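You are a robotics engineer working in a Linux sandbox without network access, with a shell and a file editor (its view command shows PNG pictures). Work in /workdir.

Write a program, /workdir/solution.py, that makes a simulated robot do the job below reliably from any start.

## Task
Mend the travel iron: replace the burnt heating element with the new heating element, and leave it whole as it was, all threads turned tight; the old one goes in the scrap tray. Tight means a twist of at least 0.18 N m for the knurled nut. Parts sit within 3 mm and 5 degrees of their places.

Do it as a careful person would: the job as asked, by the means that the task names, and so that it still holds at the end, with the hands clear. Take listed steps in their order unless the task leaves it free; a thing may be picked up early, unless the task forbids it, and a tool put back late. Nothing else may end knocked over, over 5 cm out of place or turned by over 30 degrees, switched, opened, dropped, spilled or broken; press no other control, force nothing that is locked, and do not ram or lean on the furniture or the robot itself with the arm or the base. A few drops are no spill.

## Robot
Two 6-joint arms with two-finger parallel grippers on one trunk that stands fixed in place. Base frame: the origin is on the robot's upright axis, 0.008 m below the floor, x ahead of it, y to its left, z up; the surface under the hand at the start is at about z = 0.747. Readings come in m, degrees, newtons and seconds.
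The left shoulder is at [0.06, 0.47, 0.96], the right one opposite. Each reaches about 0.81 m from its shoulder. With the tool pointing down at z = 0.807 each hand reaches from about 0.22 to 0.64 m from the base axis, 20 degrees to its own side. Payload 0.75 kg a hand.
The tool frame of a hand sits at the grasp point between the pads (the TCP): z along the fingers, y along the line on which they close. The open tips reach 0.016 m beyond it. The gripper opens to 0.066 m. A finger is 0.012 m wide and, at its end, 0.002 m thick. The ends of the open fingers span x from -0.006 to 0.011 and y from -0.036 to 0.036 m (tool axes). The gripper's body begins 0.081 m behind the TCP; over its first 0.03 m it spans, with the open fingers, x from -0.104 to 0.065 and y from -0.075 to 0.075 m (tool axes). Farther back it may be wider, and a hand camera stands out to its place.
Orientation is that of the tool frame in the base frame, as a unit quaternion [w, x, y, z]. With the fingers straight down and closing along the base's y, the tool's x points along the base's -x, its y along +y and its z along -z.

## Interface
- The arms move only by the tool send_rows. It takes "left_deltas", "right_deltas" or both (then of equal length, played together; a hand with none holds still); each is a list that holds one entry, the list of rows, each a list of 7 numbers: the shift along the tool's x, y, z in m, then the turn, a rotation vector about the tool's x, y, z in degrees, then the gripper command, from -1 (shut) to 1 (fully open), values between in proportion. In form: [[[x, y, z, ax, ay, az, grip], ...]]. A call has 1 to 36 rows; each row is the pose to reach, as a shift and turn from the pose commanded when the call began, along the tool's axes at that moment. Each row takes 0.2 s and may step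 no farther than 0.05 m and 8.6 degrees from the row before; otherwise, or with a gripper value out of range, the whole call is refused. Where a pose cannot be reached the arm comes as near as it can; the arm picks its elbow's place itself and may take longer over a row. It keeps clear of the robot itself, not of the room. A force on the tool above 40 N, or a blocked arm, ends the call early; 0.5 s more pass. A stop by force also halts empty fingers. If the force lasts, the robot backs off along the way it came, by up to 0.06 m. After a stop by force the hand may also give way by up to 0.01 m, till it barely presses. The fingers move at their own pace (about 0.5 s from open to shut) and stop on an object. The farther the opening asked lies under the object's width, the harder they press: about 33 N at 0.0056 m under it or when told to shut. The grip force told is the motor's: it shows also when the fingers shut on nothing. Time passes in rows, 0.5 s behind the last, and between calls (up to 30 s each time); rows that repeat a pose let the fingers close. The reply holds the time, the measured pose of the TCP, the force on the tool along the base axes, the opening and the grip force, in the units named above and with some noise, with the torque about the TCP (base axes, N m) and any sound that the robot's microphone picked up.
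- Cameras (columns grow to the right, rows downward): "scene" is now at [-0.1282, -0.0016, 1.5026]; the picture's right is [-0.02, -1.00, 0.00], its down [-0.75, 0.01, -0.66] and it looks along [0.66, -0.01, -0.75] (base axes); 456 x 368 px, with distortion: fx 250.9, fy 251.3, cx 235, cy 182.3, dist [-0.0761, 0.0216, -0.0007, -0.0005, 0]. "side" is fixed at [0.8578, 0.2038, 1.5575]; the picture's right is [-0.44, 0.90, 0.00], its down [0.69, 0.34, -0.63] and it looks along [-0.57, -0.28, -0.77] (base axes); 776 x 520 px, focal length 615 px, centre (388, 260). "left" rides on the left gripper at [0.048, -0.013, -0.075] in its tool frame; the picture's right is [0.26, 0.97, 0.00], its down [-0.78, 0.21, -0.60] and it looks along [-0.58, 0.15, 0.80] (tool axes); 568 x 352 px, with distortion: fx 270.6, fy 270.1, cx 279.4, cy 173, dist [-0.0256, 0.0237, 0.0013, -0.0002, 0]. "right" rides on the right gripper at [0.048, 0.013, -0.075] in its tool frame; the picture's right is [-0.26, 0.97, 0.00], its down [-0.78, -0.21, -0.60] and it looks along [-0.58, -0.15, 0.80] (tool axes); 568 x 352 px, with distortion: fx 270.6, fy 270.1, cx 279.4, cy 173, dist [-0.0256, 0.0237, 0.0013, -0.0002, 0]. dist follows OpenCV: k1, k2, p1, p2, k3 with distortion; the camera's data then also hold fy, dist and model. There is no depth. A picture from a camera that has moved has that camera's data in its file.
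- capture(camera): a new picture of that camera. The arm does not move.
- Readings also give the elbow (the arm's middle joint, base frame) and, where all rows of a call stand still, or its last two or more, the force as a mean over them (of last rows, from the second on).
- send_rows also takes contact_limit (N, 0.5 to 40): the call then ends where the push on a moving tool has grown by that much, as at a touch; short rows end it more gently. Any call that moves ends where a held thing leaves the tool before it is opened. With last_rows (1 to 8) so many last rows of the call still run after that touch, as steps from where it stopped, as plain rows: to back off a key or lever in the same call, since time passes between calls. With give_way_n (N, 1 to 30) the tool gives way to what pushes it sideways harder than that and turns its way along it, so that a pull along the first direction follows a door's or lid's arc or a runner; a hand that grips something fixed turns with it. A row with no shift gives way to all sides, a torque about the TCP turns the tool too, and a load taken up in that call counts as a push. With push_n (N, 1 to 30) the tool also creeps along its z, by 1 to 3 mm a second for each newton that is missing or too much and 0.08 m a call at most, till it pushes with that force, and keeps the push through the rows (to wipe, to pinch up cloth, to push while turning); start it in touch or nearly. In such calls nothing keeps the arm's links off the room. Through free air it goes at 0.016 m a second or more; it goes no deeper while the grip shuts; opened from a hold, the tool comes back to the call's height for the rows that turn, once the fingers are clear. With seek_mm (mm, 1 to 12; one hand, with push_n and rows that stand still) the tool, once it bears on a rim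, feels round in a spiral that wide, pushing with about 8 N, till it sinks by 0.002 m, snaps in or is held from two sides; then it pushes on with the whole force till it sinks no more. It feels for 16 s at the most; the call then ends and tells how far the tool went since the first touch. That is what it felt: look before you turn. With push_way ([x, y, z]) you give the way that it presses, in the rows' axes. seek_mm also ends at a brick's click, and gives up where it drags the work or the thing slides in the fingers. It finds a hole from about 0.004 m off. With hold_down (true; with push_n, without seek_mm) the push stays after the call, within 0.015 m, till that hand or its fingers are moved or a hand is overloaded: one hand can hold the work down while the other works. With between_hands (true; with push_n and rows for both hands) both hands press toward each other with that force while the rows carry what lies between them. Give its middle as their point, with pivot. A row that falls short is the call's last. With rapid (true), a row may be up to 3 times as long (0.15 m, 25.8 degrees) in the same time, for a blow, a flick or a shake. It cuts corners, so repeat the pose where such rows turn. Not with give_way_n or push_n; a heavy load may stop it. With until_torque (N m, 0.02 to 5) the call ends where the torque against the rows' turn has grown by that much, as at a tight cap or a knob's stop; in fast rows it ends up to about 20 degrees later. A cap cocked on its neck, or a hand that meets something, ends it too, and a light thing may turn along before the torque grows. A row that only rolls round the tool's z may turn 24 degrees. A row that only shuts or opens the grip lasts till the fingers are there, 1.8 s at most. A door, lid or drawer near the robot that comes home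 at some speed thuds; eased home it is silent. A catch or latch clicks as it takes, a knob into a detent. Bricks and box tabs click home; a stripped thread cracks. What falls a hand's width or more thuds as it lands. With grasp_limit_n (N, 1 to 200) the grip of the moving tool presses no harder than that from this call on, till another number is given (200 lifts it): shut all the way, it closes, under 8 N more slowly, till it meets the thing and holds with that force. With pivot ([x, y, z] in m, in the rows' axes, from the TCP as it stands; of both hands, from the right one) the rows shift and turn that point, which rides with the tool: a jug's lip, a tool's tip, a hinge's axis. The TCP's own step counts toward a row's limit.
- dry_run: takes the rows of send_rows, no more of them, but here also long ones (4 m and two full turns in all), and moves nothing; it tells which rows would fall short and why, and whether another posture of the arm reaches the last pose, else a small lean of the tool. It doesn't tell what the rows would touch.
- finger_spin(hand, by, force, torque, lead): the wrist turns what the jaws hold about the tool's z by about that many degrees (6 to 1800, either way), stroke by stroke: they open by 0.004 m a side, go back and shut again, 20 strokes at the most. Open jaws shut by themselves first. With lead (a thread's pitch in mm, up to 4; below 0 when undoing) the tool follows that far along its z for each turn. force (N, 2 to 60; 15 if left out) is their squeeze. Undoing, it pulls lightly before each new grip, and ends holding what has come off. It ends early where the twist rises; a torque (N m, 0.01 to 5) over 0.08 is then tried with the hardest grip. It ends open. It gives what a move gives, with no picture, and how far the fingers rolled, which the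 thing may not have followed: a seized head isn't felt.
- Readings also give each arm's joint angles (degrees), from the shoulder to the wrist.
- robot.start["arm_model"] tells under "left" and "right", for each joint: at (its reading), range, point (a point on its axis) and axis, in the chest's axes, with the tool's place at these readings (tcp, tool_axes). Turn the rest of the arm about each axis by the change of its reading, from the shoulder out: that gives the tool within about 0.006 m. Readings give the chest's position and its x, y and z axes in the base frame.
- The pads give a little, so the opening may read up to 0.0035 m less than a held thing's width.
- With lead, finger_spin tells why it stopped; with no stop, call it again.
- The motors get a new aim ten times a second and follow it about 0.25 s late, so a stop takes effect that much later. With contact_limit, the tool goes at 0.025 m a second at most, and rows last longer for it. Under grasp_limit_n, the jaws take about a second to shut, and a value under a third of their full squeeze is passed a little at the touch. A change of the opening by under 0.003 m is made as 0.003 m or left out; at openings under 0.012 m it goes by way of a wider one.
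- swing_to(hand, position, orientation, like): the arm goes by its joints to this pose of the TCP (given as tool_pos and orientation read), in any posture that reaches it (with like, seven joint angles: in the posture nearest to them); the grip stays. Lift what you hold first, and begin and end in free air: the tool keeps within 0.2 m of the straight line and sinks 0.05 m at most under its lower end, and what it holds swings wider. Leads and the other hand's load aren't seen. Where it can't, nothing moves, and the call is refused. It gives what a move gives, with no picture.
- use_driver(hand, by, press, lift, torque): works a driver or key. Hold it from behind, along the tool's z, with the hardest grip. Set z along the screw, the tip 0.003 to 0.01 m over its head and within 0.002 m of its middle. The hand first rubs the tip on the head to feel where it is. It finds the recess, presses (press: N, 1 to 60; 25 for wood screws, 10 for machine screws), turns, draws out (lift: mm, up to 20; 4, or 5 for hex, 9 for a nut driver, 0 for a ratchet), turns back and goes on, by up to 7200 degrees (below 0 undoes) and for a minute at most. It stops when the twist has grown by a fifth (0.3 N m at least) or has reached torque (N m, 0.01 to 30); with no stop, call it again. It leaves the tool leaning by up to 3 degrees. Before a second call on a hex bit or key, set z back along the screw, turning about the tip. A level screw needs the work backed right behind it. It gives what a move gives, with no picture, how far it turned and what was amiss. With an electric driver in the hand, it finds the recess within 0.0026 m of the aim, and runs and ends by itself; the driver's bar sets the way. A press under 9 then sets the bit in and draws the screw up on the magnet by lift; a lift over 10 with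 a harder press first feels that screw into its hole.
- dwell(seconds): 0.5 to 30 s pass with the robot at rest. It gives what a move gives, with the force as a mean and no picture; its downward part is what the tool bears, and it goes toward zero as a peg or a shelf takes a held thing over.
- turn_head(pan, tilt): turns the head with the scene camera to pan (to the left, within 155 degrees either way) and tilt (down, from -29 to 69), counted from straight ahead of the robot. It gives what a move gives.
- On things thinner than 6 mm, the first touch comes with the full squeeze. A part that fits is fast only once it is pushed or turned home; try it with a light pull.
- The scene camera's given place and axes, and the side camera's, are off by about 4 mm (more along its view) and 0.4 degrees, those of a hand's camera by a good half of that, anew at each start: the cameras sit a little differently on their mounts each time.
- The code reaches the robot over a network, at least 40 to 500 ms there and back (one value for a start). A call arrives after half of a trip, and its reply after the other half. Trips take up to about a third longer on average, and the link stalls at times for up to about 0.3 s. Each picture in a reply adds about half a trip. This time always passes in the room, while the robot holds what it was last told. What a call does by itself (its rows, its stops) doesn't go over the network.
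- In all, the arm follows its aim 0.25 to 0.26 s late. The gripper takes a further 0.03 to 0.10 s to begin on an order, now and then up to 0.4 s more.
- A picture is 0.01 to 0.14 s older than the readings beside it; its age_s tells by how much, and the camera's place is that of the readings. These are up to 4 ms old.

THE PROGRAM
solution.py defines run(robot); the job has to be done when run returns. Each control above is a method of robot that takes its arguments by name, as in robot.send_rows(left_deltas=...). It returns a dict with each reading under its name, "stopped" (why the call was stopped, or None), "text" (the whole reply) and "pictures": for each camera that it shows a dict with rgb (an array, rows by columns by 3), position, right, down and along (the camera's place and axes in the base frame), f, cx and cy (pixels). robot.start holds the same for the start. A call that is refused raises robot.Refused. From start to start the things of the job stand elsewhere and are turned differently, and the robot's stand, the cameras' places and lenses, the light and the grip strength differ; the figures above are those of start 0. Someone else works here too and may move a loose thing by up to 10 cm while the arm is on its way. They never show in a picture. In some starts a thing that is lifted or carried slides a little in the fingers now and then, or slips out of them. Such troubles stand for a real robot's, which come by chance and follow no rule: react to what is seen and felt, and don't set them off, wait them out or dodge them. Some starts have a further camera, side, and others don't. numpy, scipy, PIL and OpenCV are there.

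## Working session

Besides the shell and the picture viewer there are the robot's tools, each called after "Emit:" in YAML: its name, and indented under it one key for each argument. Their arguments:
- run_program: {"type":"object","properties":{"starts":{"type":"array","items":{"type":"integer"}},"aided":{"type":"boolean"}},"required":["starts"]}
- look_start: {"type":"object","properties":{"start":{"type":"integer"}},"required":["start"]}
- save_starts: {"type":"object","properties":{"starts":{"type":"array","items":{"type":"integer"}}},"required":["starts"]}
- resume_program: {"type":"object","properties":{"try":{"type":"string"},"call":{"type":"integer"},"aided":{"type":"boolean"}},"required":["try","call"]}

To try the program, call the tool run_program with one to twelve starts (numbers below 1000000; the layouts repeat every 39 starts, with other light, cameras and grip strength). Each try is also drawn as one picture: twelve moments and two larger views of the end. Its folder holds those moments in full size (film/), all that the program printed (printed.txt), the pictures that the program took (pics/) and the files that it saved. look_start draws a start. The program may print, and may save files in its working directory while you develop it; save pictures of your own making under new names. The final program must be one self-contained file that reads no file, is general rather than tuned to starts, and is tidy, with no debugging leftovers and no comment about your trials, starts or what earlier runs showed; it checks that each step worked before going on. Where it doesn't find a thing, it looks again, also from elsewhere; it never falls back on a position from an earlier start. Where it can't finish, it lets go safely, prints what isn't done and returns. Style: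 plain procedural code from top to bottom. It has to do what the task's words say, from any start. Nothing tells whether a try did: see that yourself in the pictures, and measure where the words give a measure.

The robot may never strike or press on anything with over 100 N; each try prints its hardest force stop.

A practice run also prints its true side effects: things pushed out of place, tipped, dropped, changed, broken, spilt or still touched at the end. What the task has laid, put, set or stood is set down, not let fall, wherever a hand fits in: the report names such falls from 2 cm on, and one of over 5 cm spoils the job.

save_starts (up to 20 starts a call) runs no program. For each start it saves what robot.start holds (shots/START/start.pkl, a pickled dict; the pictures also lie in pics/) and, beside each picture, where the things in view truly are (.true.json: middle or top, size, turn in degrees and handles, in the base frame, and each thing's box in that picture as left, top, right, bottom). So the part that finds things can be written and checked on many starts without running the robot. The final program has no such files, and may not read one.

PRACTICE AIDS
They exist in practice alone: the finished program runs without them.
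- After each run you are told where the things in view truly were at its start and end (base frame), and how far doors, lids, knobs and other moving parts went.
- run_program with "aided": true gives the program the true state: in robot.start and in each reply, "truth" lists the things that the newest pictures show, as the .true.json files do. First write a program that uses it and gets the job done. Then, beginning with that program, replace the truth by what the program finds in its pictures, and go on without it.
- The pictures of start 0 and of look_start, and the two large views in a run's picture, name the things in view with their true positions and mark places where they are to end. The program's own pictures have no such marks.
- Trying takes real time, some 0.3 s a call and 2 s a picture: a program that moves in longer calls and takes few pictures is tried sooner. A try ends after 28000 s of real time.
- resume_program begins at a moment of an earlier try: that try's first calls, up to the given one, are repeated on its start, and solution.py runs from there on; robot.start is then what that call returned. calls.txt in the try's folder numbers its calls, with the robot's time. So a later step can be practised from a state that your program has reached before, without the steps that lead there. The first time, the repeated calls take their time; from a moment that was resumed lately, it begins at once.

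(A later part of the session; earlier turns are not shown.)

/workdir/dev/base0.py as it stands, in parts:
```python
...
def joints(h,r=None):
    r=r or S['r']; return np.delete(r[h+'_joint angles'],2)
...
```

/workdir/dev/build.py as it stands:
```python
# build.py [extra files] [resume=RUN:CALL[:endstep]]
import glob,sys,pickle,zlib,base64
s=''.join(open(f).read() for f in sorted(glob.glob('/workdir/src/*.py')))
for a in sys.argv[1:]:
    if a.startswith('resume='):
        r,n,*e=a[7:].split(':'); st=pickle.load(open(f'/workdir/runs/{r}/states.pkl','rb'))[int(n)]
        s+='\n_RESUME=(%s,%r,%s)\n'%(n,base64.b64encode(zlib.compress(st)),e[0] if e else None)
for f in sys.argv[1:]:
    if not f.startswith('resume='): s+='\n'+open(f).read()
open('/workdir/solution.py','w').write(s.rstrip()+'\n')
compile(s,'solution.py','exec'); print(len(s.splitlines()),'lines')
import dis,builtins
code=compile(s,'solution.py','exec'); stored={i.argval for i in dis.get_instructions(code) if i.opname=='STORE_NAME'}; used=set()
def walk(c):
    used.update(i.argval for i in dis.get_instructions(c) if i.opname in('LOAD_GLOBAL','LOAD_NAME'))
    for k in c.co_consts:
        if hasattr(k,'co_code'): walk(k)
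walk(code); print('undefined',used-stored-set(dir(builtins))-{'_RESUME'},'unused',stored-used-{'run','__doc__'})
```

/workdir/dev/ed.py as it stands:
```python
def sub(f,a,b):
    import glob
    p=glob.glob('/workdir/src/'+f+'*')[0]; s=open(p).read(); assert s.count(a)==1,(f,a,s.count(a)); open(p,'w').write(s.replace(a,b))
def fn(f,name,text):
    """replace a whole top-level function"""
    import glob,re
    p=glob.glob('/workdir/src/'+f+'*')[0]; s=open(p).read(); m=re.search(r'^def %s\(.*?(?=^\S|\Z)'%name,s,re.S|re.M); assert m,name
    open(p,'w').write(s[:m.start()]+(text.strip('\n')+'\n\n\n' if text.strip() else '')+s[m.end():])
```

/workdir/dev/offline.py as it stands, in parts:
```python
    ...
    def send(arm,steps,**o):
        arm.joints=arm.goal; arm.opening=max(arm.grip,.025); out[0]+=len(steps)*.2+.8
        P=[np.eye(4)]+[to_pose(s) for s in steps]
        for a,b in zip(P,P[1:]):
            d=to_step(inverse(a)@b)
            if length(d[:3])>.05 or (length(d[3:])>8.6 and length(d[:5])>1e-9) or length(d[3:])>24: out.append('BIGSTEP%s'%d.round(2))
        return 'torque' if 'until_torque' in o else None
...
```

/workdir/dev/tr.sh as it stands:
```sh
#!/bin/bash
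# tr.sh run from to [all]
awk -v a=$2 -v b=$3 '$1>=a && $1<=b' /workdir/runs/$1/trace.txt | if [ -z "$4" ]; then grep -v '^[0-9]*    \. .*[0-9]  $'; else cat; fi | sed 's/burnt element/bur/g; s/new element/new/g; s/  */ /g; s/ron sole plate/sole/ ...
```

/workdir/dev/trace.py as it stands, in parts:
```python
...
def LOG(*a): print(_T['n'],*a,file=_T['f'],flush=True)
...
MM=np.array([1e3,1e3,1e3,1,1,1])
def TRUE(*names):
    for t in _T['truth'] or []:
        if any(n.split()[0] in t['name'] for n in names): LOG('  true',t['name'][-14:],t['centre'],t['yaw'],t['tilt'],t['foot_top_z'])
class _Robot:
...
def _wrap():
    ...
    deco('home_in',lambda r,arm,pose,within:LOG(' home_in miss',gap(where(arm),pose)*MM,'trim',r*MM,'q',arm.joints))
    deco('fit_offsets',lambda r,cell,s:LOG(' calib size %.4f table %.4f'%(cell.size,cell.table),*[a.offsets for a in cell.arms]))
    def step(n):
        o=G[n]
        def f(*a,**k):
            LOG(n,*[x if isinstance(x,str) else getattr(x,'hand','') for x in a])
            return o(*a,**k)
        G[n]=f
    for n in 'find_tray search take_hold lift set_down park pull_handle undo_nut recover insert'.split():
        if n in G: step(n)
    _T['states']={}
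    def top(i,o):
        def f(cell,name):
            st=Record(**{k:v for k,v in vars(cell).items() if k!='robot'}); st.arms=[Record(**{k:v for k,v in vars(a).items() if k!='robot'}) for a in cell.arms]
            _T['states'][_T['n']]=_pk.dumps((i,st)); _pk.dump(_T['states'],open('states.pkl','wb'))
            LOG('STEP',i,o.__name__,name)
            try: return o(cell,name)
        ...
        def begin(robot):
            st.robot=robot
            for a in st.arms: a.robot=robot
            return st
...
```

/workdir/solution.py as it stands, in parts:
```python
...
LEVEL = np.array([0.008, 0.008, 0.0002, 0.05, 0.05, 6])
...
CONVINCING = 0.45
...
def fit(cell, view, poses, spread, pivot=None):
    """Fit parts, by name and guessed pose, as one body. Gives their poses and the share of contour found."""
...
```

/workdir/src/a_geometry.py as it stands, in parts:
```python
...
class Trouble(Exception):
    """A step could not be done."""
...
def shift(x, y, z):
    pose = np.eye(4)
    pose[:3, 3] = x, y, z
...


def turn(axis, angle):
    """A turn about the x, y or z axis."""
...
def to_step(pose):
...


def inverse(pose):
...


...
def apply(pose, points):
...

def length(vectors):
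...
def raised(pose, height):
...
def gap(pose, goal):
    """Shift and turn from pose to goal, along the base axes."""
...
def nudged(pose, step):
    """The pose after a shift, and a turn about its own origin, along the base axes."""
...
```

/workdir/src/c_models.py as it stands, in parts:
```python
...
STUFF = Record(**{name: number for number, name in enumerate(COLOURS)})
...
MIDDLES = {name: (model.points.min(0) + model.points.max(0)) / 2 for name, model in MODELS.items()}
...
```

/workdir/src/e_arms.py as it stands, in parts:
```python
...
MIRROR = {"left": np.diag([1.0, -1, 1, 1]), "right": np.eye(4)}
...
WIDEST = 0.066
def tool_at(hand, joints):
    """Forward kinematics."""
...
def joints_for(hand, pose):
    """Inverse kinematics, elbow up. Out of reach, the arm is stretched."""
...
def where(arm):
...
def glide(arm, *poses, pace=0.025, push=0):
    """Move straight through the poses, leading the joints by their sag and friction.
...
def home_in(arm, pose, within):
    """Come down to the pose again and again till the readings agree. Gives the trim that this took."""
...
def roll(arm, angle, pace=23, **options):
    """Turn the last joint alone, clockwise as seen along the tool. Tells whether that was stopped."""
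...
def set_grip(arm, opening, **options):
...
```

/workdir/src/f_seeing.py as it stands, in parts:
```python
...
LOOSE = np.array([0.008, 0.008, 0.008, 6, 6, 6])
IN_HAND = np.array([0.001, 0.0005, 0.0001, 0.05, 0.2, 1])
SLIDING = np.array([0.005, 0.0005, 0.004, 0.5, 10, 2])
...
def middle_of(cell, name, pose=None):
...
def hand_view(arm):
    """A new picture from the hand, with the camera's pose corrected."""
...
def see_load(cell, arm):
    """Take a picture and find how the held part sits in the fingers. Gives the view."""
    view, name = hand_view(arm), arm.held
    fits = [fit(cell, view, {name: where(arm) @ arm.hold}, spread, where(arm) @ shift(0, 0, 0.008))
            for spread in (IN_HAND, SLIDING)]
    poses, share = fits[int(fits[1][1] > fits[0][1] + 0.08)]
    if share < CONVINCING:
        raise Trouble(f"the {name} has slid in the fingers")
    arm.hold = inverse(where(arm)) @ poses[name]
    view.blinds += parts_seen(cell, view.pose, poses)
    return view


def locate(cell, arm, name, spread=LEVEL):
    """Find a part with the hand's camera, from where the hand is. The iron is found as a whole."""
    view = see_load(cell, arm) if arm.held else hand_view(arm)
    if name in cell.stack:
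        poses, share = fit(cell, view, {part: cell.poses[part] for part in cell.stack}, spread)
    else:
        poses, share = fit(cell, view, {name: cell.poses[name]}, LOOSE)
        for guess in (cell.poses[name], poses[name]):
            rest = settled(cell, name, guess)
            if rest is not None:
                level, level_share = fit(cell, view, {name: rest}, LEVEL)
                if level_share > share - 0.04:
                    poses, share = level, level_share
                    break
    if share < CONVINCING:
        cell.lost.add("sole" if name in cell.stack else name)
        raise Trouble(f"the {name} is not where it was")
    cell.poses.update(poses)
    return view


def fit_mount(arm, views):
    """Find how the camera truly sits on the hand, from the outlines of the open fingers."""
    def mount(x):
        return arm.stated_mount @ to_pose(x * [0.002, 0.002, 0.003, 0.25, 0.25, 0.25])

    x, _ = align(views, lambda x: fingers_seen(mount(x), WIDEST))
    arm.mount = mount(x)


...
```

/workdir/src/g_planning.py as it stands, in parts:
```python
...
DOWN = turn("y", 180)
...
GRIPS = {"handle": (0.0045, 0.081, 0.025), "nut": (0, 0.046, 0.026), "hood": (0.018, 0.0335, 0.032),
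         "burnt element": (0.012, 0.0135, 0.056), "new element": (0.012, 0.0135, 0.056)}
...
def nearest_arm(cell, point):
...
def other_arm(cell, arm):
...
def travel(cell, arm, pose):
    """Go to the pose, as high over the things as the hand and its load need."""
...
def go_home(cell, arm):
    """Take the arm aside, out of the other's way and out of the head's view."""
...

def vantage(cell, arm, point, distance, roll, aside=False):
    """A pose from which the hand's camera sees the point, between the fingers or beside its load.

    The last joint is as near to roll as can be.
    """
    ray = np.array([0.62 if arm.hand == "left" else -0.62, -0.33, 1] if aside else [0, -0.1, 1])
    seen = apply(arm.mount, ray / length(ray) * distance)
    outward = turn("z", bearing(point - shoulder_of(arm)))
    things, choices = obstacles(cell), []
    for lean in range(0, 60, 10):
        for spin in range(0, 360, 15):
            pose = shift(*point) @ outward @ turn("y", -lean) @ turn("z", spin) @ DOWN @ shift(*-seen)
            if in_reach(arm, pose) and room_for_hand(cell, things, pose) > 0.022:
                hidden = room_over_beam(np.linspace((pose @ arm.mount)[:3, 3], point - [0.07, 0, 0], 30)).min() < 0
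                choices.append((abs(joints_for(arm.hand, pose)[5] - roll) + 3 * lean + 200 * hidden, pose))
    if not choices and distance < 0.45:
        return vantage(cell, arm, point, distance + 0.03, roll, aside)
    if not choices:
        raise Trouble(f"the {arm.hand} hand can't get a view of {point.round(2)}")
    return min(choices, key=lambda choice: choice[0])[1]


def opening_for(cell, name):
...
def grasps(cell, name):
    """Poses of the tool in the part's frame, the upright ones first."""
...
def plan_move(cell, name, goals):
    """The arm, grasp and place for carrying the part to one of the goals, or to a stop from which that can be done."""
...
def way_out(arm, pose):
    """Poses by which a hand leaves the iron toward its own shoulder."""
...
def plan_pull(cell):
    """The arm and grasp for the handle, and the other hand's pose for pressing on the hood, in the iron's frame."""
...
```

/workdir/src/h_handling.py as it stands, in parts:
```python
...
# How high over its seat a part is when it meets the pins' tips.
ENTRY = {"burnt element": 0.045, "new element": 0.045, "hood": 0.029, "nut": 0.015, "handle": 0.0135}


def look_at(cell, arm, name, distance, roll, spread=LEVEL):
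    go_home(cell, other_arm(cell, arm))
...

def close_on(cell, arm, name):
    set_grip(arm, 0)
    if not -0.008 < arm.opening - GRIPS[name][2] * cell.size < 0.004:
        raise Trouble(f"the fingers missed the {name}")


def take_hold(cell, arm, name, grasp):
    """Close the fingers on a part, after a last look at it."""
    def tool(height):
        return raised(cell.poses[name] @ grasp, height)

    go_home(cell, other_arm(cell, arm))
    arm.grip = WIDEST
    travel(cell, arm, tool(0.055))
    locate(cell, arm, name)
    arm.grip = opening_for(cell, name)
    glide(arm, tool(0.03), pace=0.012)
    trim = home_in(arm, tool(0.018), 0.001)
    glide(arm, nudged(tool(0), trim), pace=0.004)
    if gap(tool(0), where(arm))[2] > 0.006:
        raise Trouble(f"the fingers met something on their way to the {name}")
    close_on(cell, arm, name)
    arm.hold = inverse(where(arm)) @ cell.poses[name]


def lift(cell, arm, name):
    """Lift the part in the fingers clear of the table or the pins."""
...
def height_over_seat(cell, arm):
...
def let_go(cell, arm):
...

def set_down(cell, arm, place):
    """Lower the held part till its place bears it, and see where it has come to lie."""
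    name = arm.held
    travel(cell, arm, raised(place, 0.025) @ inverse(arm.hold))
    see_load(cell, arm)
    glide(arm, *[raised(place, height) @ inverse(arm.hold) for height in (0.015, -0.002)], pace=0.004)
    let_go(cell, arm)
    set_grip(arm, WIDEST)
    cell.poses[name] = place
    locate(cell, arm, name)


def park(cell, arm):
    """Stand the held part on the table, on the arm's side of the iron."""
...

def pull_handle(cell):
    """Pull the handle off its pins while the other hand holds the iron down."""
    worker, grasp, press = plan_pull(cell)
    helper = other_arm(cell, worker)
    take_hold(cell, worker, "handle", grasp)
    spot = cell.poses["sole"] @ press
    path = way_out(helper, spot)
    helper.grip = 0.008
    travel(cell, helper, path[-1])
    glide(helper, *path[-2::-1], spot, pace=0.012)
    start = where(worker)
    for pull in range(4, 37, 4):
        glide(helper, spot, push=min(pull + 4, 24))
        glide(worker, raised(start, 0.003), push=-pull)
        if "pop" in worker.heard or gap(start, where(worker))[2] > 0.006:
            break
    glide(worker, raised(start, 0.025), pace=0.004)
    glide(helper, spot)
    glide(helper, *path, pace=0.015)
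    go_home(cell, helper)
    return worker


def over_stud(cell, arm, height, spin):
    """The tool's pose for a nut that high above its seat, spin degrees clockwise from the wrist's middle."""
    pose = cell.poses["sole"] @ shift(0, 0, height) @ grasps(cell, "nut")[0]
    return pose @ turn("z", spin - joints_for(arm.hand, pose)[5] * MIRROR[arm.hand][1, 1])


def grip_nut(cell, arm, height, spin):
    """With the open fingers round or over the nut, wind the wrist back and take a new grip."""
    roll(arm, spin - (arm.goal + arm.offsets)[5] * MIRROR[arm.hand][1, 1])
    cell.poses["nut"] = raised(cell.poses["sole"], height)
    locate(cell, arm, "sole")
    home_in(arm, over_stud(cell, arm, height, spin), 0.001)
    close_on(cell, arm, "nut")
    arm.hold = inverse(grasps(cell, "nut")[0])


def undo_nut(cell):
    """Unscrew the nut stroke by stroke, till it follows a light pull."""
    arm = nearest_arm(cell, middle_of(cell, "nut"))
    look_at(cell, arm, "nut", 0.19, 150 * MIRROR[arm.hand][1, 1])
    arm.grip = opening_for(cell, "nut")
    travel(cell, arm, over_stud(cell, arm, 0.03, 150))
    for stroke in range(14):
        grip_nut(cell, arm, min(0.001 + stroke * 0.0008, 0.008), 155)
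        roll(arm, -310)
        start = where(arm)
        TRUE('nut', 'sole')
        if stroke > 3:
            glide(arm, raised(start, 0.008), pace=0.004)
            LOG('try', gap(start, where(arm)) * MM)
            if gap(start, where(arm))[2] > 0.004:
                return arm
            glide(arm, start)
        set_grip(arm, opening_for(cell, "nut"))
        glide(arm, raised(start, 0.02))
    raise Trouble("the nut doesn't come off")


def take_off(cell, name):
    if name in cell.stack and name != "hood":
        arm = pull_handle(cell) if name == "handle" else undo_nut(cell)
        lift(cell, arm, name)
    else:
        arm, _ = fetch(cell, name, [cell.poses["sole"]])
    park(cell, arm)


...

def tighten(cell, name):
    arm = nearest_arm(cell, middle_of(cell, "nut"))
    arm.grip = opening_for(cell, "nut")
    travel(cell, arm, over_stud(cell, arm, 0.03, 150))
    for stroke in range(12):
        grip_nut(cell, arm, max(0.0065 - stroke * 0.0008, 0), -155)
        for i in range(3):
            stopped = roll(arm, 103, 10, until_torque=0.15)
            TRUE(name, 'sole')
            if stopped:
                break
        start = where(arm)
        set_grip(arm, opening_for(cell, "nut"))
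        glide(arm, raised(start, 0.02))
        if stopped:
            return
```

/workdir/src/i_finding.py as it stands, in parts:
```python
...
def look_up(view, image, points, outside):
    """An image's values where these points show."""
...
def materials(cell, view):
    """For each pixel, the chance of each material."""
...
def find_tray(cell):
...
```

```bash
cd /workdir && python3 - <<'E'
import sys; sys.path.insert(0,'dev')
from ed import *
sub('f','''    if share < CONVINCING:
        raise Trouble(f"the {name} has slid in the fingers")
    arm.hold = inverse(where(arm)) @ poses[name]
''','''    view.shows_load = share > CONVINCING
    if view.shows_load:
        arm.hold = inverse(where(arm)) @ poses[name]
''')
sub('f','''{name: rest}, LEVEL)
                if level_share > share - 0.04:''','''{name: rest}, LYING)
                if level_share > share - 0.06:''')
sub('f','IN_HAND = np','ON_PINS = np.array([0.0003, 0.0003, 0.004, 0, 0, 0])\nIN_HAND = np')
sub('f','''def fit_mount(''','''def height_on_pins(cell, arm, name):
    """See how high over its seat the topmost part of the iron stands."""
    view = locate(cell, arm, "sole")
    poses, share = fit(cell, view, {name: cell.poses[name]}, ON_PINS)
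    if share < CONVINCING:
        cell.stack.remove(name)
        cell.lost.add(name)
        raise Trouble(f"the {name} is not on the iron")
    height = gap(cell.poses["sole"], poses[name])[2]
    cell.poses[name] = raised(cell.poses["sole"], height)
    return height


def fit_mount(''')
fn('h','look_at','''
def look_from(cell, arm, pose, name, spread=LEVEL):
    go_home(cell, other_arm(cell, arm))
    if not arm.held:
        arm.grip = WIDEST
    travel(cell, arm, pose)
    return locate(cell, arm, name, spread)


def look_at(cell, arm, name, distance, roll, spread=LEVEL):
    return look_from(cell, arm, vantage(cell, arm, middle_of(cell, name), distance, roll), name, spread)
''')
sub('g','distance, roll, aside=False):','distance, roll):')
sub('g','1] if aside else','1] if arm.held else')
sub('g','roll, aside)','roll)')
fn('h','close_on','''
def close_on(cell, arm, name):
    set_grip(arm, 0)
    if not -0.008 < arm.opening - GRIPS[name][2] * cell.size < 0.004:
        raise Trouble(f"the fingers missed the {name}")
    arm.hold = inverse(where(arm)) @ cell.poses[name]
    arm.hold[1, 3] -= apply(arm.hold, np.array([GRIPS[name][0], 0, GRIPS[name][1] + 0.01]) * cell.size)[1]
''')
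fn('h','take_hold','''
def take_hold(cell, arm, name, grasp):
    """Close the fingers on a part, after a last look at it."""
    def tool(height):
        return raised(cell.poses[name] @ grasp, height)

    look_from(cell, arm, tool(0.055), name)
    arm.grip = opening_for(cell, name)
    glide(arm, tool(0.03), pace=0.012)
    trim = home_in(arm, tool(0.018), 0.001)
    glide(arm, nudged(tool(0), trim), pace=0.004)
    if gap(tool(0), where(arm))[2] > 0.006:
        raise Trouble(f"the fingers met something on their way to the {name}")
    close_on(cell, arm, name)
''')
fn('h','set_down','''
def set_down(cell, arm, place):
    """Lower the held part till its place bears it, and see where it has come to lie."""
    name = arm.held
    travel(cell, arm, raised(place, 0.025) @ inverse(arm.hold))
    see_load(cell, arm)
    glide(arm, *[raised(place, height) @ inverse(arm.hold) for height in (0.015, -0.004)], pace=0.004)
    let_go(cell, arm)
    set_grip(arm, WIDEST)
    locate(cell, arm, name)
''')
fn('h','fetch','''
def pick_up(cell, name, move):
    take_hold(cell, move.arm, name, move.grasp)
    lift(cell, move.arm, name)


def bring_in_reach(cell, name, goals):
    """Change hands on the table till one arm can carry the part to one of the goals. Gives that last move."""
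    for _ in range(4):
        move = plan_move(cell, name, goals)
        if any(move.place is goal for goal in goals):
            return move
        pick_up(cell, name, move)
        set_down(cell, move.arm, move.place)
    raise Trouble(f"the {name} doesn't get within reach")
''')
fn('h','pull_handle','''
def pull_handle(cell):
    """Pull the handle off its pins while the other hand holds the iron down."""
    worker, grasp, press = plan_pull(cell)
    helper = other_arm(cell, worker)
    take_hold(cell, worker, "handle", grasp)
    start, spot = where(worker), cell.poses["sole"] @ press
    path = way_out(helper, spot)
    helper.grip = 0.008
    travel(cell, helper, path[-1])
    try:
        glide(helper, *path[-2::-1], spot, pace=0.012)
        for pull in range(4, 37, 4):
            glide(helper, spot, push=min(pull + 4, 24))
            glide(worker, raised(start, 0.003), push=-pull)
            if "pop" in worker.heard or gap(start, where(worker))[2] > 0.006:
                lift(cell, worker, "handle")
                return worker
        raise Trouble("the handle doesn't come off")
    finally:
        glide(helper, spot)
        glide(helper, *path, pace=0.015)
        helper.grip = WIDEST
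        go_home(cell, helper)
''')
fn('h','over_stud','''
def over_stud(cell, arm, height, spin):
    """The tool's pose for a nut that high above its seat, spin degrees clockwise from the wrist's middle."""
    pose = cell.poses["sole"] @ shift(0, 0, height) @ grasps(cell, "nut")[0]
    return pose @ turn("z", spin - joints_for(arm.hand, pose)[5] * MIRROR[arm.hand][1, 1])


def go_to_nut(cell, spin):
    arm = nearest_arm(cell, middle_of(cell, "nut"))
    look_from(cell, arm, over_stud(cell, arm, 0.06, spin), "sole")
    arm.grip = opening_for(cell, "nut")
    glide(arm, over_stud(cell, arm, 0.028, spin), pace=0.012)
    return arm
''')
fn('h','grip_nut','''
def grip_nut(cell, arm, spin):
    """With the open fingers over the nut, wind the wrist back and take a new grip. Gives the nut's height."""
    roll(arm, spin - (arm.goal + arm.offsets)[5] * MIRROR[arm.hand][1, 1])
    height = height_on_pins(cell, arm, "nut")
    home_in(arm, over_stud(cell, arm, height, spin), 0.001)
    close_on(cell, arm, "nut")
    return height


def leave_nut(cell, arm):
    set_grip(arm, opening_for(cell, "nut"))
    glide(arm, raised(where(arm), 0.02))
''')
fn('h','undo_nut','''
def undo_nut(cell):
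    """Unscrew the nut stroke by stroke, till it follows a light pull."""
    arm = go_to_nut(cell, SWING)
    for _ in range(16):
        height = grip_nut(cell, arm, SWING)
        roll(arm, -2 * SWING)
        start = where(arm)
        if height > 0.0045:
            glide(arm, raised(start, 0.008), pace=0.004)
            if gap(start, where(arm))[2] > 0.004:
                lift(cell, arm, "nut")
                return arm
            glide(arm, start)
        leave_nut(cell, arm)
    raise Trouble("the nut doesn't come off")
''')
fn('h','take_off','''
def take_off(cell, name):
    if name in cell.stack and name != "hood":
        return park(cell, pull_handle(cell) if name == "handle" else undo_nut(cell))
    move = bring_in_reach(cell, name, [cell.poses["sole"]])
    pick_up(cell, name, move)
    park(cell, move.arm)
''')
fn('h','scrap','''
def in_tray(cell, name):
    find_tray(cell)
    return (np.abs(apply(inverse(cell.tray), middle_of(cell, name))) < [0.045, 0.035, 0.02]).all()


def scrap(cell, name):
    if in_tray(cell, name):
        return
    foot = shift(-MIDDLES[name][0] * cell.size, 0, -0.012 * cell.size)
    move = bring_in_reach(cell, name, [cell.tray @ turn("z", spin) @ foot for spin in (0, 180)])
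    arm = move.arm
    pick_up(cell, name, move)
    travel(cell, arm, vantage(cell, arm, cell.tray[:3, 3], 0.28, joints_for(arm.hand, move.place @ move.grasp)[5]))
    view, floor = hand_view(arm), np.mgrid[-0.08:0.08:17j, -0.04:0.04:9j, 0:1].reshape(3, -1).T
    LOG('bare in tray', look_up(view, materials(cell, view)[..., STUFF.table], apply(cell.tray, floor), 0).mean())
    if look_up(view, materials(cell, view)[..., STUFF.table], apply(cell.tray, floor), 0).mean() > 0.08:
        raise Trouble("the scrap tray is not where it was")
    set_down(cell, arm, move.place)
    if not in_tray(cell, name):
        raise Trouble(f"the {name} has missed the scrap tray")
''')
fn('h','put_on','''
def over_seat(cell, arm, height):
    """The tool's pose that holds its part so high above the seat."""
    return cell.poses["sole"] @ shift(0, 0, height) @ inverse(arm.hold)


def enter_pins(cell, arm):
    """Lower the held part till the pins are in its holes, trying round about while it rests on their tips.

    Gives the trim with which it went in.
    """
    entry = ENTRY[arm.held] * cell.size
    for attempt in range(12):
        travel(cell, arm, over_seat(cell, arm, entry + 0.02))
        view = see_load(cell, arm) if arm.held in BROAD else locate(cell, arm, "sole")
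        if not view.shows_load:
            raise Trouble(f"the {arm.held} has slid in the fingers")
        aside = shift(*turn("z", 137 * attempt)[:3, 0] * 0.0011 * np.sqrt(attempt))
        trim = home_in(arm, aside @ over_seat(cell, arm, entry + 0.004), 0.0006)
        TRUE(arm.held, 'hood')
        glide(arm, nudged(aside @ over_seat(cell, arm, entry - 0.011), trim), pace=0.002)
        LOG('entered', round(entry * 1e3, 1), to_step(inverse(cell.poses["sole"]) @ where(arm) @ arm.hold) * MM)
        TRUE(arm.held, 'hood')
        if height_over_seat(cell, arm) < entry - 0.004:
            return trim
    raise Trouble(f"the {arm.held} doesn't go on")


def put_on(cell, name):
    if name in cell.stack:
        return
    move = bring_in_reach(cell, name, [cell.poses["sole"]])
    arm = move.arm
    look_from(cell, arm, raised(move.place @ move.grasp, ENTRY[name] + 0.025), "sole")
    pick_up(cell, name, move)
    if name in BROAD:
        # A view past the load only tells whether the iron was moved; the one with the empty hand is finer.
        finer = dict(cell.poses)
        look_at(cell, arm, "sole", 0.22, joints_for(arm.hand, move.place @ move.grasp)[5])
        if length(gap(finer["sole"], cell.poses["sole"])[:3]) < 0.005:
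            cell.poses = finer
    if name == "nut":
        arm.hold = arm.hold @ turn("z", -SWING - joints_for(arm.hand, move.place @ move.grasp)[5] * MIRROR[arm.hand][1, 1])
    trim = enter_pins(cell, arm)
    if name in BROAD:
        glide(arm, nudged(over_seat(cell, arm, -0.005), trim), pace=0.003)
        if height_over_seat(cell, arm) > 0.0035:
            raise Trouble(f"the {name} doesn't reach its seat")
    if name == "nut":
        roll(arm, 2 * SWING, until_torque=0.15)
    if name == "handle":
        for push in range(5, 36, 5):
            glide(arm, nudged(over_seat(cell, arm, 0), trim), push=push)
            LOG('push', push, to_step(inverse(cell.poses["sole"]) @ where(arm) @ arm.hold) * MM)
            TRUE(name, 'hood')
    glide(arm, where(arm))
    height = height_over_seat(cell, arm)
    let_go(cell, arm)
    cell.stack.append(name)
    cell.poses[name] = raised(cell.poses["sole"], height)
    set_grip(arm, WIDEST)
    LOG('height', height * 1e3, height_on_pins(cell, arm, name) * 1e3)
    TRUE(name, 'hood')
''')
fn('h','tighten','''
def tighten(cell, name):
    put_on(cell, name)
    arm = go_to_nut(cell, -SWING)
    for _ in range(16):
        height = grip_nut(cell, arm, -SWING)
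        if height > 0.005:
            glide(arm, where(arm), push=4)
        stopped = roll(arm, 2 * SWING, 23 if height > 0.002 else 9, until_torque=0.15)
        LOG('height', height * 1e3)
        TRUE(name, 'hood')
        if stopped:
            for i in range(10):
                roll(arm, 1.5)
                TRUE('hood')
        leave_nut(cell, arm)
        if stopped:
            return
''')
sub('h','''"handle": 0.0135}
''','''"handle": 0.0135}
BROAD = ("new element", "hood")  # Held over the iron, these hide it from the hand's camera.
SWING = 155  # How far the wrist rolls to either side of its middle.
''')
E
python3 dev/build.py dev/trace.py resume=022_start17:279; head -3 runs/022_start17/calls.txt; sed -n 278,282p runs/022_start17/calls.txt | cut -c1-150
```

```text
1491 lines
undefined set() unused set()
1 0.9 s swing_to
2 7.1 s send_rows
3 8.1 s swing_to
278 652.9 s send_rows
279 653.1 s capture
280 660.1 s send_rows
281 661.9 s send_rows
282 662.2 s capture
```

Emit:
resume_program:
  try: "022_start17"
  call: 279
  aided: true

```text
start 17: the program ran to its end; ended at 980 s after 163 calls; force stops 0; side effects: none; picture: runs/023_start17/film.png
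truly, at the start (base frame, m): travel iron sole plate middle [0.331, 0.058, 0.773], turned -77.0 degrees; new heating element middle [0.376, -0.245, 0.764], turned -40.0 degrees; travel iron hood middle [0.331, 0.058, 0.773], turned -77.0 degrees; knurled nut middle [0.327, 0.075, 0.795], turned 12.0 degrees; travel iron handle middle [0.328, 0.071, 0.819], turned -77.0 degrees; scrap top [0.336, 0.315, 0.75], turned -81.0 degrees; scrap tray middle [0.336, 0.315, 0.751], turned -81.0 degrees; spares tray middle [0.345, -0.219, 0.751], turned -94.0 degrees
truly, at the end (base frame, m): travel iron sole plate middle [0.317, 0.059, 0.773], turned -90.0 degrees; new heating element middle [0.318, 0.064, 0.763], turned -90.0 degrees; travel iron hood middle [0.318, 0.058, 0.773], turned -90.0 degrees; knurled nut middle [0.317, 0.076, 0.793], turned -76.0 degrees; travel iron handle middle [0.317, 0.071, 0.819], turned -90.0 degrees; burnt heating element middle [0.335, 0.312, 0.757], turned -81.0 degrees; scrap top [0.336, 0.315, 0.75], turned -81.0 degrees; small orange t-shirt middle [0.559, 0.652, 0.779], its own corners (two of the hem, then the upper outer ends) [[0.476, 0.639, 0.751], [0.544, 0.655, 0.75], [0.601, 0.546, 0.749], [0.504, 0.727, 0.749]], the middle of its top edge [0.635, 0.623, 0.753], 20% lying open; scrap tray middle [0.336, 0.315, 0.751], turned -81.0 degrees; ironing tub middle [0.643, 0.637, 0.782], turned -92.0 degrees
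```

```bash
cd /workdir && dev/tr.sh 023_start17 279 500 | grep -v "fit.*sole+new" | cut -c1-140 | awk 'NR<45 || /height|STOP|HEARD|STEP|push|entered|TROUB/'
```

```text
279 STEP 9 put_on nut
281 take_hold left nut 
283 fit 1 nut 0.65 [ 0.4 -0.2 -0.5 0.9 0.7 0.1] tilt1.1 ERR [ 5.1 -0.7 -0.6] 26 t0
283 fit 1 nut 0.65 [ 0.4 -0.4 -0.1 0. 0. -0.2] tilt0.0 ERR [ 5.1 -0.9 -0.2] 26 t0
286 home_in miss [ 0.4 0.1 -1.6 0.1 0.1 0.4] trim [ 1.6 1.7 1.1 0.1 0.1 -0.1] q [ 6.2 4.3 150.9 -1. 25.7 52.6]
288 lift left nut
290 fit 2 nut 0.67 [ 1.2 2.1 -0. 0. -0. -0. ] tilt0.3 ERR [5.9 0. 0.3] 32 t1
290 fit 2 nut 0.67 [ 1.2 2.2 -0.2 0.2 0. 0. ] tilt0.4 ERR [5.9 0.2 0. ] 32 t1
293 fit 3 nut 0.66 [ 0.1 0.3 -0. -0.1 -0. -0. ] tilt0.2 ERR [ 4.6 -0.6 -0.3] -113 t1
293 fit 3 nut 0.68 [ 0. 0.5 -0.5 -1.4 -0.2 -0.1] tilt1.5 ERR [ 4.5 -0.4 -0.7] -113 t1
301 home_in miss [-1. -1. 1.4 -0.2 -0.1 0. ] trim [ 2.8 1.7 0.8 0.1 -0.1 0. ] q [ 55.7 34.5 85.8 -1.1 60.9 153.5]
301 true avel iron hood [0.33, 0.063, 0.773] -77.0 0 [0.756, 0.791]
301 true knurled nut [0.327, 0.08, 0.811] 36.0 1 [0.804, 0.818]
302 entered 15.1 [-0.6 1. 6.6 0.1 0. 0.2]
302 true avel iron hood [0.33, 0.064, 0.773] -77.0 0 [0.756, 0.791]
302 true knurled nut [0.327, 0.081, 0.801] 36.0 6 [0.793, 0.809]
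308 fit 4 nut 0.62 [ 0.2 0.1 0.7 -0. -0. -0. ] tilt0.1 ERR [ 5.8 -1.5 0.3] -164 t0
308 height 5.3554263806484395 6.008984501799874
308 true avel iron hood [0.33, 0.06, 0.773] -78.0 0 [0.756, 0.791]
308 true knurled nut [0.327, 0.078, 0.799] 86.0 0 [0.793, 0.806]
308 STEP 10 tighten nut
315 fit 6 nut 0.62 [0.3 0. 0.4 0. 0. 0. ] tilt0.1 ERR [ 5.3 -1.4 0.8] -165 t0
319 home_in miss [-0.1 0.9 -0.2 0.2 0.2 0.3] trim [ 3.4 0.7 0.2 0. -0.1 0.1] q [ 55.9 35.4 86.6 -1.2 58.7 152.7]
322 height 6.387287206486847
322 true avel iron hood [0.325, 0.06, 0.773] -81.0 0 [0.756, 0.791]
322 true knurled nut [0.322, 0.078, 0.799] 133.0 0 [0.792, 0.805]
326 fit 7 nut 0.61 [ 0.2 0.2 -0.3 -0. -0. 0. ] tilt0.0 ERR [ 5.6 -1.5 0.4] 147 t0
329 home_in miss [-0.1 0. 0.3 -0. 0.2 0.4] trim [ 2.7 1.6 -0. 0.2 -0.1 0. ] q [ 56.4 35.1 87.4 -1.3 58.3 152.7]
332 height 6.074641260438662
332 true avel iron hood [0.321, 0.061, 0.773] -83.0 0 [0.756, 0.791]
332 true knurled nut [0.319, 0.079, 0.798] 180.0 0 [0.791, 0.804]
336 fit 8 nut 0.58 [ 0. 0.2 -0.7 0. -0. -0. ] tilt0.0 ERR [ 5.2 -1.7 0.6] 98 t0
338 home_in miss [ 0.1 -0.1 -1.3 -0.2 -0. 0.2] trim [ 3.4 1.8 1.8 0.3 -0.1 -0.1] q [ 56.7 34.7 88. -1.2 58.4 152.8]
341 height 5.406835771112561
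341 true avel iron hood [0.319, 0.061, 0.773] -83.0 0 [0.756, 0.791]
341 true knurled nut [0.317, 0.079, 0.797] -137.0 0 [0.79, 0.803]
345 fit 9 nut 0.64 [-0.1 0.3 -0.9 -0. 0. -0. ] tilt0.0 ERR [ 5.6 -1.7 0.7] 54 t0
350 home_in miss [-0. 0.3 -1.3 0.5 -0.3 -0.1] trim [ 4. 0.5 0.5 -0.1 -0.2 0.2] q [ 56.6 34.5 88.5 -0.5 57.6 152.5]
352 height 4.550139622401472
352 true avel iron hood [0.319, 0.06, 0.773] -84.0 0 [0.756, 0.791]
352 true knurled nut [0.317, 0.077, 0.796] -90.0 0 [0.789, 0.802]
356 fit 10 nut 0.63 [-0.1 0.2 -0.5 -0. 0. -0. ] tilt0.1 ERR [ 5.7 -1.4 1.2] 7 t0
358 home_in miss [ 0.8 0.1 -0.1 -0.5 0.1 0.3] trim [ 2.4 1.5 0.6 0.3 -0.3 -0.2] q [ 57.1 35.2 87.7 -1.5 58.4 153. ]
360 height 4.0405347373726475
370 height 3.255856883081165
381 height 2.514300989152285
389 . l t882 [317.2 80.3 805.7] q5 10.2 F [-2.0, 3.8, -0.1] Mz -0.27 op23.2 33.6 STOP stopped in row 17 (left hand): the torque grew by the 
389 height 1.6281093388288426
401 STEP 11 put_on handle
428 entered 13.6 [ 0.3 -0.4 3. 0.1 -0.4 -0.3]
429 push 5 [ 0.5 -0.2 2.5 0.1 -0.4 -0.3]
430 push 10 [ 0.2 -0.5 2.4 0.1 -0.4 -0.3]
431 . l t958 [319.5 76.3 840.1] q5 -36.1 F [0.0, 1.4, 21.7] Mz 0.04 op21.6 33.0 HEARD snap
431 push 15 [ 0.3 -0.1 1.8 0.1 -0.4 -0.3]
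432 push 20 [ 0.3 -0. 1.7 0.1 -0.4 -0.3]
433 push 25 [ 0.2 0.1 1.7 0.1 -0.4 -0.3]
434 push 30 [-0.3 0.2 0.9 0.2 -0.3 -0.3]
435 push 35 [-0.3 0.3 0.9 0.2 -0.3 -0.3]
440 height 0.7942163937755264 1.270112445894589
```

```bash
cd /workdir && dev/tr.sh 023_start17 386 428 all | cut -c1-140;  dev/tr.sh 023_start17 294 304 all | grep " \. " | cut -c1-140; dev/tr.sh 023_start17 316 324 all | grep " \. " | cut -c1-140
```

```text
386 . l t874 [314.3 76.1 805.2] q5 153.1 F [1.0, -1.8, 3.8] Mz 0.02 op44.0 0.1 
387 . l t875 [317.4 79.3 806.5] q5 152.6 F [0.1, -0.2, 4.4] Mz 0.0 op44.0 0.0 
387 home_in miss [ 0.5 -0.6 -0.9 0.1 0. 0.3] trim [3. 2.2 0.4 0.1 0. 0.1] q [ 57. 34.9 88.6 -1.1 57.3 152.6]
388 . l t877 [317.5 79.3 806.2] q5 152.4 F [2.6, -5.1, 9.8] Mz 0.0 op24.9 33.2 
389 . l t882 [317.2 80.3 805.7] q5 10.2 F [-2.0, 3.8, -0.1] Mz -0.27 op23.2 33.6 STOP stopped in row 17 (left hand): the torque grew by the 
389 height 1.6281093388288426
389 true avel iron hood [0.319, 0.058, 0.773] -85.0 0 [0.756, 0.791]
389 true knurled nut [0.317, 0.075, 0.793] -67.0 0 [0.786, 0.8]
390 . l t883 [317.1 80.3 805.7] q5 10.3 F [-1.8, 2.7, 1.3] Mz -0.05 op23.2 33.4 
390 true avel iron hood [0.319, 0.058, 0.773] -85.0 0 [0.756, 0.791]
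391 . l t884 [317.2 80.3 805.7] q5 10.3 F [-2.2, 4.0, 1.4] Mz 0.1 op23.2 32.7 
391 true avel iron hood [0.319, 0.058, 0.773] -85.0 0 [0.756, 0.791]
392 . l t885 [317.2 80.3 805.7] q5 9.2 F [-2.1, 2.0, -0.3] Mz 0.22 op23.2 33.0 
392 true avel iron hood [0.319, 0.058, 0.773] -85.0 0 [0.756, 0.791]
393 . l t886 [317.2 80.4 805.7] q5 7.6 F [-2.0, 2.3, -0.6] Mz 0.24 op23.2 33.2 
393 true avel iron hood [0.319, 0.058, 0.773] -86.0 0 [0.756, 0.791]
394 . l t887 [317.4 80.5 805.7] q5 5.7 F [-1.3, 1.6, -0.6] Mz 0.17 op23.2 33.2 
394 true avel iron hood [0.318, 0.058, 0.773] -87.0 0 [0.756, 0.791]
395 . l t888 [317.5 80.6 805.7] q5 4.4 F [-1.8, 2.3, -0.3] Mz 0.15 op23.2 32.7 
395 true avel iron hood [0.318, 0.058, 0.773] -88.0 0 [0.756, 0.791]
396 . l t889 [317.7 80.7 805.7] q5 2.5 F [-1.4, 1.9, -0.3] Mz 0.18 op23.2 33.3 
396 true avel iron hood [0.318, 0.058, 0.773] -89.0 0 [0.756, 0.791]
397 . l t890 [317.7 80.4 805.6] q5 2.2 F [2.9, -4.7, 4.0] Mz 0.33 op23.2 33.2 
397 true avel iron hood [0.318, 0.058, 0.773] -89.0 0 [0.756, 0.791]
398 . l t891 [317.7 80.4 805.6] q5 0.4 F [2.2, -4.3, 1.0] Mz 0.25 op23.2 33.1 
398 true avel iron hood [0.318, 0.058, 0.773] -89.0 0 [0.756, 0.791]
399 . l t892 [317.8 80.4 805.6] q5 -1.4 F [-0.4, -0.5, -0.9] Mz 0.28 op23.2 32.8 
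399 true avel iron hood [0.318, 0.058, 0.773] -90.0 0 [0.756, 0.791]
400 . l t894 [318.6 80.2 805.8] q5 -2.9 F [2.9, -4.4, 1.0] Mz 0.06 op44.2 0.0 
401 . l t895 [321.8 78.5 831.8] q5 -0.8 F [1.8, -1.3, -5.2] Mz 0.05 op44.2 0.0 
401 STEP 11 put_on handle
402 . swing l t896 [322.9 77.4 832.4] q5 -0.8 F [4.0, -6.5, -0.9] Mz 0.04 op44.2 0.2 
403 . l t899 [318.7 73.4 876.9] q5 -30.4 F [-0.3, -0.9, -5.6] Mz 0.06 op66.1 0.1 
404 fit 14 sole+new+hood+nut 0.67 [ 0. 1.1 0.1 -0. -0. -4.8] tilt0.1 ERR [ 5.9 0.2 -0.2] -0 t0
404 take_hold left handle 
405 . l t906 [422.6 174.5 859.9] q5 87.3 F [-5.1, 3.5, 3.0] Mz -0.03 op66.1 0.0 
406 . l t909 [447.1 194.7 855.4] q5 113.6 F [-6.2, 4.3, 0.7] Mz -0.04 op66.1 0.1 
407 fit 15 handle 0.83 [ 0. -0.1 0.1 0.5 -0.6 -0.1] tilt1.2 ERR [ 5.2 -4.5 3.6] -1 t0
407 fit 15 handle 0.82 [-0.3 1.5 2.5 -0. -0. -0. ] tilt0.0 ERR [ 4.9 -2.9 2.2] -1 t0
408 . l t912 [445.9 195.4 830.3] q5 113.4 F [0.5, -0.9, 3.3] Mz 0.03 op43.1 0.0 
409 . l t913 [446.2 195.8 817. ] q5 113.4 F [-0.9, -0.6, 3.1] Mz 0.09 op43.1 0.1 
410 . l t915 [447.3 199.6 819.1] q5 113.1 F [0.3, -0.6, 3.8] Mz 0.06 op43.1 0.0 
411 . l t917 [446.7 199.1 816.3] q5 113.2 F [0.8, -0.7, 2.4] Mz 0.0 op43.1 0.1 
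412 . l t918 [446.4 199.1 819.2] q5 113.4 F [1.2, -0.2, 3.8] Mz 0.09 op43.1 0.1 
413 . l t920 [446. 195.7 815.8] q5 113.3 F [1.0, -0.8, 2.8] Mz -0.05 op43.1 0.0 
414 . l t922 [446.7 198.6 818.2] q5 113.2 F [1.5, -1.1, 2.9] Mz 0.07 op43.1 0.1 
414 home_in miss [-0.3 -0.6 -0.9 -0.2 0.1 0.1] trim [-0.3 0.7 -0.7 0.2 0.1 -0.1] q [ 35.5 34.6 86.6 -1.3 59.8 113.3]
415 . l t924 [446.8 198.5 798.4] q5 113.2 F [-0.2, -0.8, 3.1] Mz -0.01 op43.1 0.1 
416 . l t926 [447.3 198.4 798.4] q5 113.1 F [1.4, -1.3, 3.0] Mz 0.01 op21.6 32.6 
416 lift left handle
417 . l t928 [446.2 197.4 825.2] q5 113.2 F [1.0, -0.5, -6.9] Mz 0.07 op21.6 32.6 
418 fit 16 handle 0.76 [ 0.2 0.3 -0. 0.1 -0. 0.1] tilt0.3 ERR [ 4.5 -2.5 2. ] -1 t0
418 fit 16 handle 0.76 [ 0.2 0.4 -0.2 0.3 -0. 0. ] tilt0.5 ERR [ 4.4 -2.4 1.8] -1 t0
419 . l t935 [362.4 116.7 885.8] q5 12.9 F [-0.6, 0.3, -2.8] Mz 0.03 op21.6 33.4 
420 . l t939 [320.7 74.9 872.2] q5 -36.2 F [0.3, -0.5, 1.0] Mz 0.05 op21.6 32.9 
421 fit 17 handle 0.77 [-0. -0.2 -0. -0.1 -0. -0.1] tilt0.4 ERR [4.9 1.5 2.2] -0 t0
421 fit 17 handle 0.79 [ 0. 0.6 -0.3 -0.9 0. -0.3] tilt1.1 ERR [4.9 2.3 1.9] -0 t0
421 fit 17 sole+new+hood+nut 0.64 [ 0.3 0.8 -0. 0. -0. 0.3] tilt0.1 ERR [ 6.2 1. -0.2] 0 t0
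422 . l t942 [319.7 77.3 855.3] q5 -35.8 F [0.4, -0.7, 1.5] Mz 0.02 op21.6 33.3 
423 . l t944 [319.7 75.2 854.2] q5 -35.7 F [-0.4, 1.2, 2.7] Mz -0.03 op21.6 32.9 
424 . l t946 [320.1 74.6 858.1] q5 -35.7 F [0.3, -1.4, 2.4] Mz -0.02 op21.6 32.7 
425 . l t948 [320.1 75.2 856.1] q5 -36.0 F [0.2, -1.2, 2.9] Mz 0.01 op21.6 33.4 
426 . l t949 [320.9 76.1 855.5] q5 -35.5 F [0.7, -1.6, 2.5] Mz -0.01 op21.6 32.7 
427 . l t951 [319.6 75.9 855.5] q5 -36.0 F [-0.1, -0.7, 2.0] Mz -0.02 op21.6 32.7 
427 home_in miss [ 0.3 -0.1 0.3 0.2 0.1 0.2] trim [-0.1 -0.1 0.4 -0.1 0. -0. ] q [ 57. 30.8 85.3 -0.9 64.5 -36. ]
427 true avel iron hood [0.318, 0.058, 0.773] -90.0 0 [0.756, 0.791]
427 true el iron handle [0.318, 0.071, 0.835] -90.0 0 [0.802, 0.868]
428 . l t954 [319.3 76.2 841.3] q5 -36.1 F [0.8, -0.2, 3.0] Mz 0.02 op21.6 33.4 
428 entered 13.6 [ 0.3 -0.4 3. 0.1 -0.4 -0.3]
428 true avel iron hood [0.318, 0.058, 0.773] -90.0 0 [0.756, 0.791]
428 true el iron handle [0.317, 0.071, 0.821] -90.0 0 [0.788, 0.854]
294 . l t688 [325.9 77.1 823.4] q5 153.9 F [0.2, 0.5, 2.6] Mz 0.08 op23.2 32.9 
295 . l t689 [327.9 79.8 824.7] q5 153.4 F [1.1, -0.5, 2.4] Mz -0.03 op23.2 32.7 
296 . l t691 [328.8 80.7 822.8] q5 153.6 F [-0.6, 1.6, 2.9] Mz 0.02 op23.2 32.7 
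297 . l t693 [328.9 80.2 824.5] q5 153.6 F [1.1, -1.5, 3.1] Mz -0.05 op23.2 32.5 
298 . l t695 [326.9 78.4 823.9] q5 154.1 F [0.0, -0.4, 2.2] Mz 0.0 op23.2 33.1 
299 . l t696 [327.1 76.7 823.2] q5 153.7 F [0.8, -0.8, 3.5] Mz 0.02 op23.2 33.1 
300 . l t698 [330.2 79.6 822. ] q5 153.3 F [0.4, -0.6, 2.9] Mz 0.03 op23.2 31.8 
301 . l t700 [329.6 80.4 822.4] q5 153.4 F [0.6, 0.1, 2.9] Mz 0.02 op23.2 33.1 
302 . l t703 [329.2 80.2 811.3] q5 153.7 F [3.2, -3.3, 9.3] Mz 0.07 op23.2 32.6 
303 . l t706 [332.2 79.4 810.1] q5 -155.7 F [2.1, -2.1, 1.4] Mz -0.01 op23.2 33.0 
304 . l t708 [332.2 79.4 810. ] q5 -155.9 F [0.9, 0.6, 3.9] Mz -0.06 op23.2 32.5 
316 . l t736 [325.7 78. 810.5] q5 153.3 F [0.8, -1.7, 3.4] Mz -0.01 op44.0 0.1 
317 . l t738 [327.5 81.6 811.3] q5 152.4 F [1.1, -1.2, 3.2] Mz -0.07 op44.0 0.0 
318 . l t740 [327.2 79.9 810.3] q5 153.3 F [-0.2, 1.9, 2.6] Mz 0.05 op44.0 0.1 
319 . l t742 [328.5 79.1 811. ] q5 152.7 F [0.3, -1.0, 3.4] Mz -0.03 op44.0 0.0 
320 . l t743 [328.7 79.2 810.8] q5 152.6 F [-0.2, -0.3, 4.6] Mz 0.02 op23.8 33.4 
321 . l t744 [328.7 79.1 810.7] q5 152.7 F [3.9, -1.4, 4.2] Mz -0.02 op23.8 33.2 
322 . l t749 [326.1 80.2 809.9] q5 -157.0 F [2.4, 0.1, 2.1] Mz -0.01 op23.5 32.7 
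323 . l t750 [324.3 78.9 809.6] q5 -157.3 F [2.9, -3.4, 0.8] Mz -0.03 op44.5 0.1 
324 . l t752 [320.8 79.7 825.5] q5 -157.3 F [0.5, 0.1, -6.3] Mz -0.04 op44.5 0.0 
```

```bash
cd /workdir && cat > dev/x_home.py <<'E'
import pickle
def run(robot):
    cell=begin(robot); out=[]; rng=np.random.default_rng(1)
    for a in cell.arms: go_home(cell,a)
    arm=cell.arms[0]
    for P in (shift(.33,.07,.93)@turn('z',100)@DOWN,):
        travel(cell,arm,P); q0=joints_for(arm.hand,P)
        for name in 'ABCD':
            for t in range(14):
                pose=nudged(P,np.r_[rng.normal(0,.001,3),0,0,0]); q=joints_for(arm.hand,raised(pose,0.012))
                if name=='A': glide(arm,raised(pose,0.012),pose,pace=0.008)
                if name=='B': glide(arm,tool_at(arm.hand,q+[1,0,0,1.5,0,0]),pose,pace=0.008)
                if name=='C': glide(arm,tool_at(arm.hand,q+[1,0,0,1.5,0,0]),pose,pace=0.003)
                if name=='D': glide(arm,tool_at(arm.hand,q+[1,0,0,-2,2,0]),pose,pace=0.004)
                j=arm.joints.copy(); send(arm,np.zeros((1,6))) if t<3 else 0
                out.append((name,joints_for(arm.hand,pose),arm.aim.copy(),j,arm.joints.copy(),gap(pose,where(arm))))
    pickle.dump(out,open('home.pkl','wb'))
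E
python3 dev/build.py dev/x_home.py
```

```text
1430 lines
undefined {'TRUE', 'MM', 'LOGP', 'LOG'} unused {'wrap'}
```

Emit:
run_program:
  starts: [17,0]
  aided: true

```text
start 17: the program ran to its end; ended at 186 s after 75 calls; force stops 0; side effects: none; picture: runs/024_start17/film.png
truly, at the start (base frame, m): travel iron sole plate middle [0.331, 0.058, 0.773], turned -77.0 degrees; new heating element middle [0.376, -0.245, 0.764], turned -40.0 degrees; travel iron hood middle [0.331, 0.058, 0.773], turned -77.0 degrees; knurled nut middle [0.327, 0.075, 0.795], turned 12.0 degrees; travel iron handle middle [0.328, 0.071, 0.819], turned -77.0 degrees; scrap top [0.336, 0.315, 0.75], turned -81.0 degrees; scrap tray middle [0.336, 0.315, 0.751], turned -81.0 degrees; spares tray middle [0.345, -0.219, 0.751], turned -94.0 degrees
truly, at the end (base frame, m): travel iron sole plate middle [0.331, 0.058, 0.773], turned -77.0 degrees; new heating element middle [0.376, -0.245, 0.764], turned -40.0 degrees; travel iron hood middle [0.331, 0.058, 0.773], turned -77.0 degrees; knurled nut middle [0.327, 0.075, 0.795], turned 12.0 degrees; travel iron handle middle [0.328, 0.071, 0.819], turned -77.0 degrees; scrap top [0.336, 0.315, 0.75], turned -81.0 degrees; scrap tray middle [0.336, 0.315, 0.751], turned -81.0 degrees; spares tray middle [0.345, -0.219, 0.751], turned -94.0 degrees

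start 0: the program ran to its end; ended at 180 s after 76 calls; force stops 0; side effects: none; picture: runs/024_start0/film.png
truly, at the start (base frame, m): travel iron sole plate middle [0.387, -0.016, 0.775], turned -101.0 degrees; new heating element middle [0.364, -0.343, 0.768], turned -93.0 degrees; travel iron hood middle [0.387, -0.016, 0.775], turned -101.0 degrees; knurled nut middle [0.39, 0.0, 0.795], turned -8.0 degrees; travel iron handle middle [0.389, -0.004, 0.819], turned -101.0 degrees; scrap top [0.525, 0.181, 0.754], turned -100.0 degrees; spares tray middle [0.395, -0.367, 0.755], turned -103.0 degrees; scrap tray middle [0.525, 0.181, 0.754], turned -100.0 degrees
truly, at the end (base frame, m): travel iron sole plate middle [0.387, -0.016, 0.775], turned -101.0 degrees; new heating element middle [0.364, -0.343, 0.768], turned -93.0 degrees; travel iron hood middle [0.387, -0.016, 0.775], turned -101.0 degrees; knurled nut middle [0.39, 0.0, 0.795], turned -8.0 degrees; travel iron handle middle [0.389, -0.004, 0.819], turned -101.0 degrees; scrap top [0.525, 0.181, 0.754], turned -100.0 degrees; scrap tray middle [0.525, 0.181, 0.754], turned -100.0 degrees; spares tray middle [0.395, -0.367, 0.755], turned -103.0 degrees
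```

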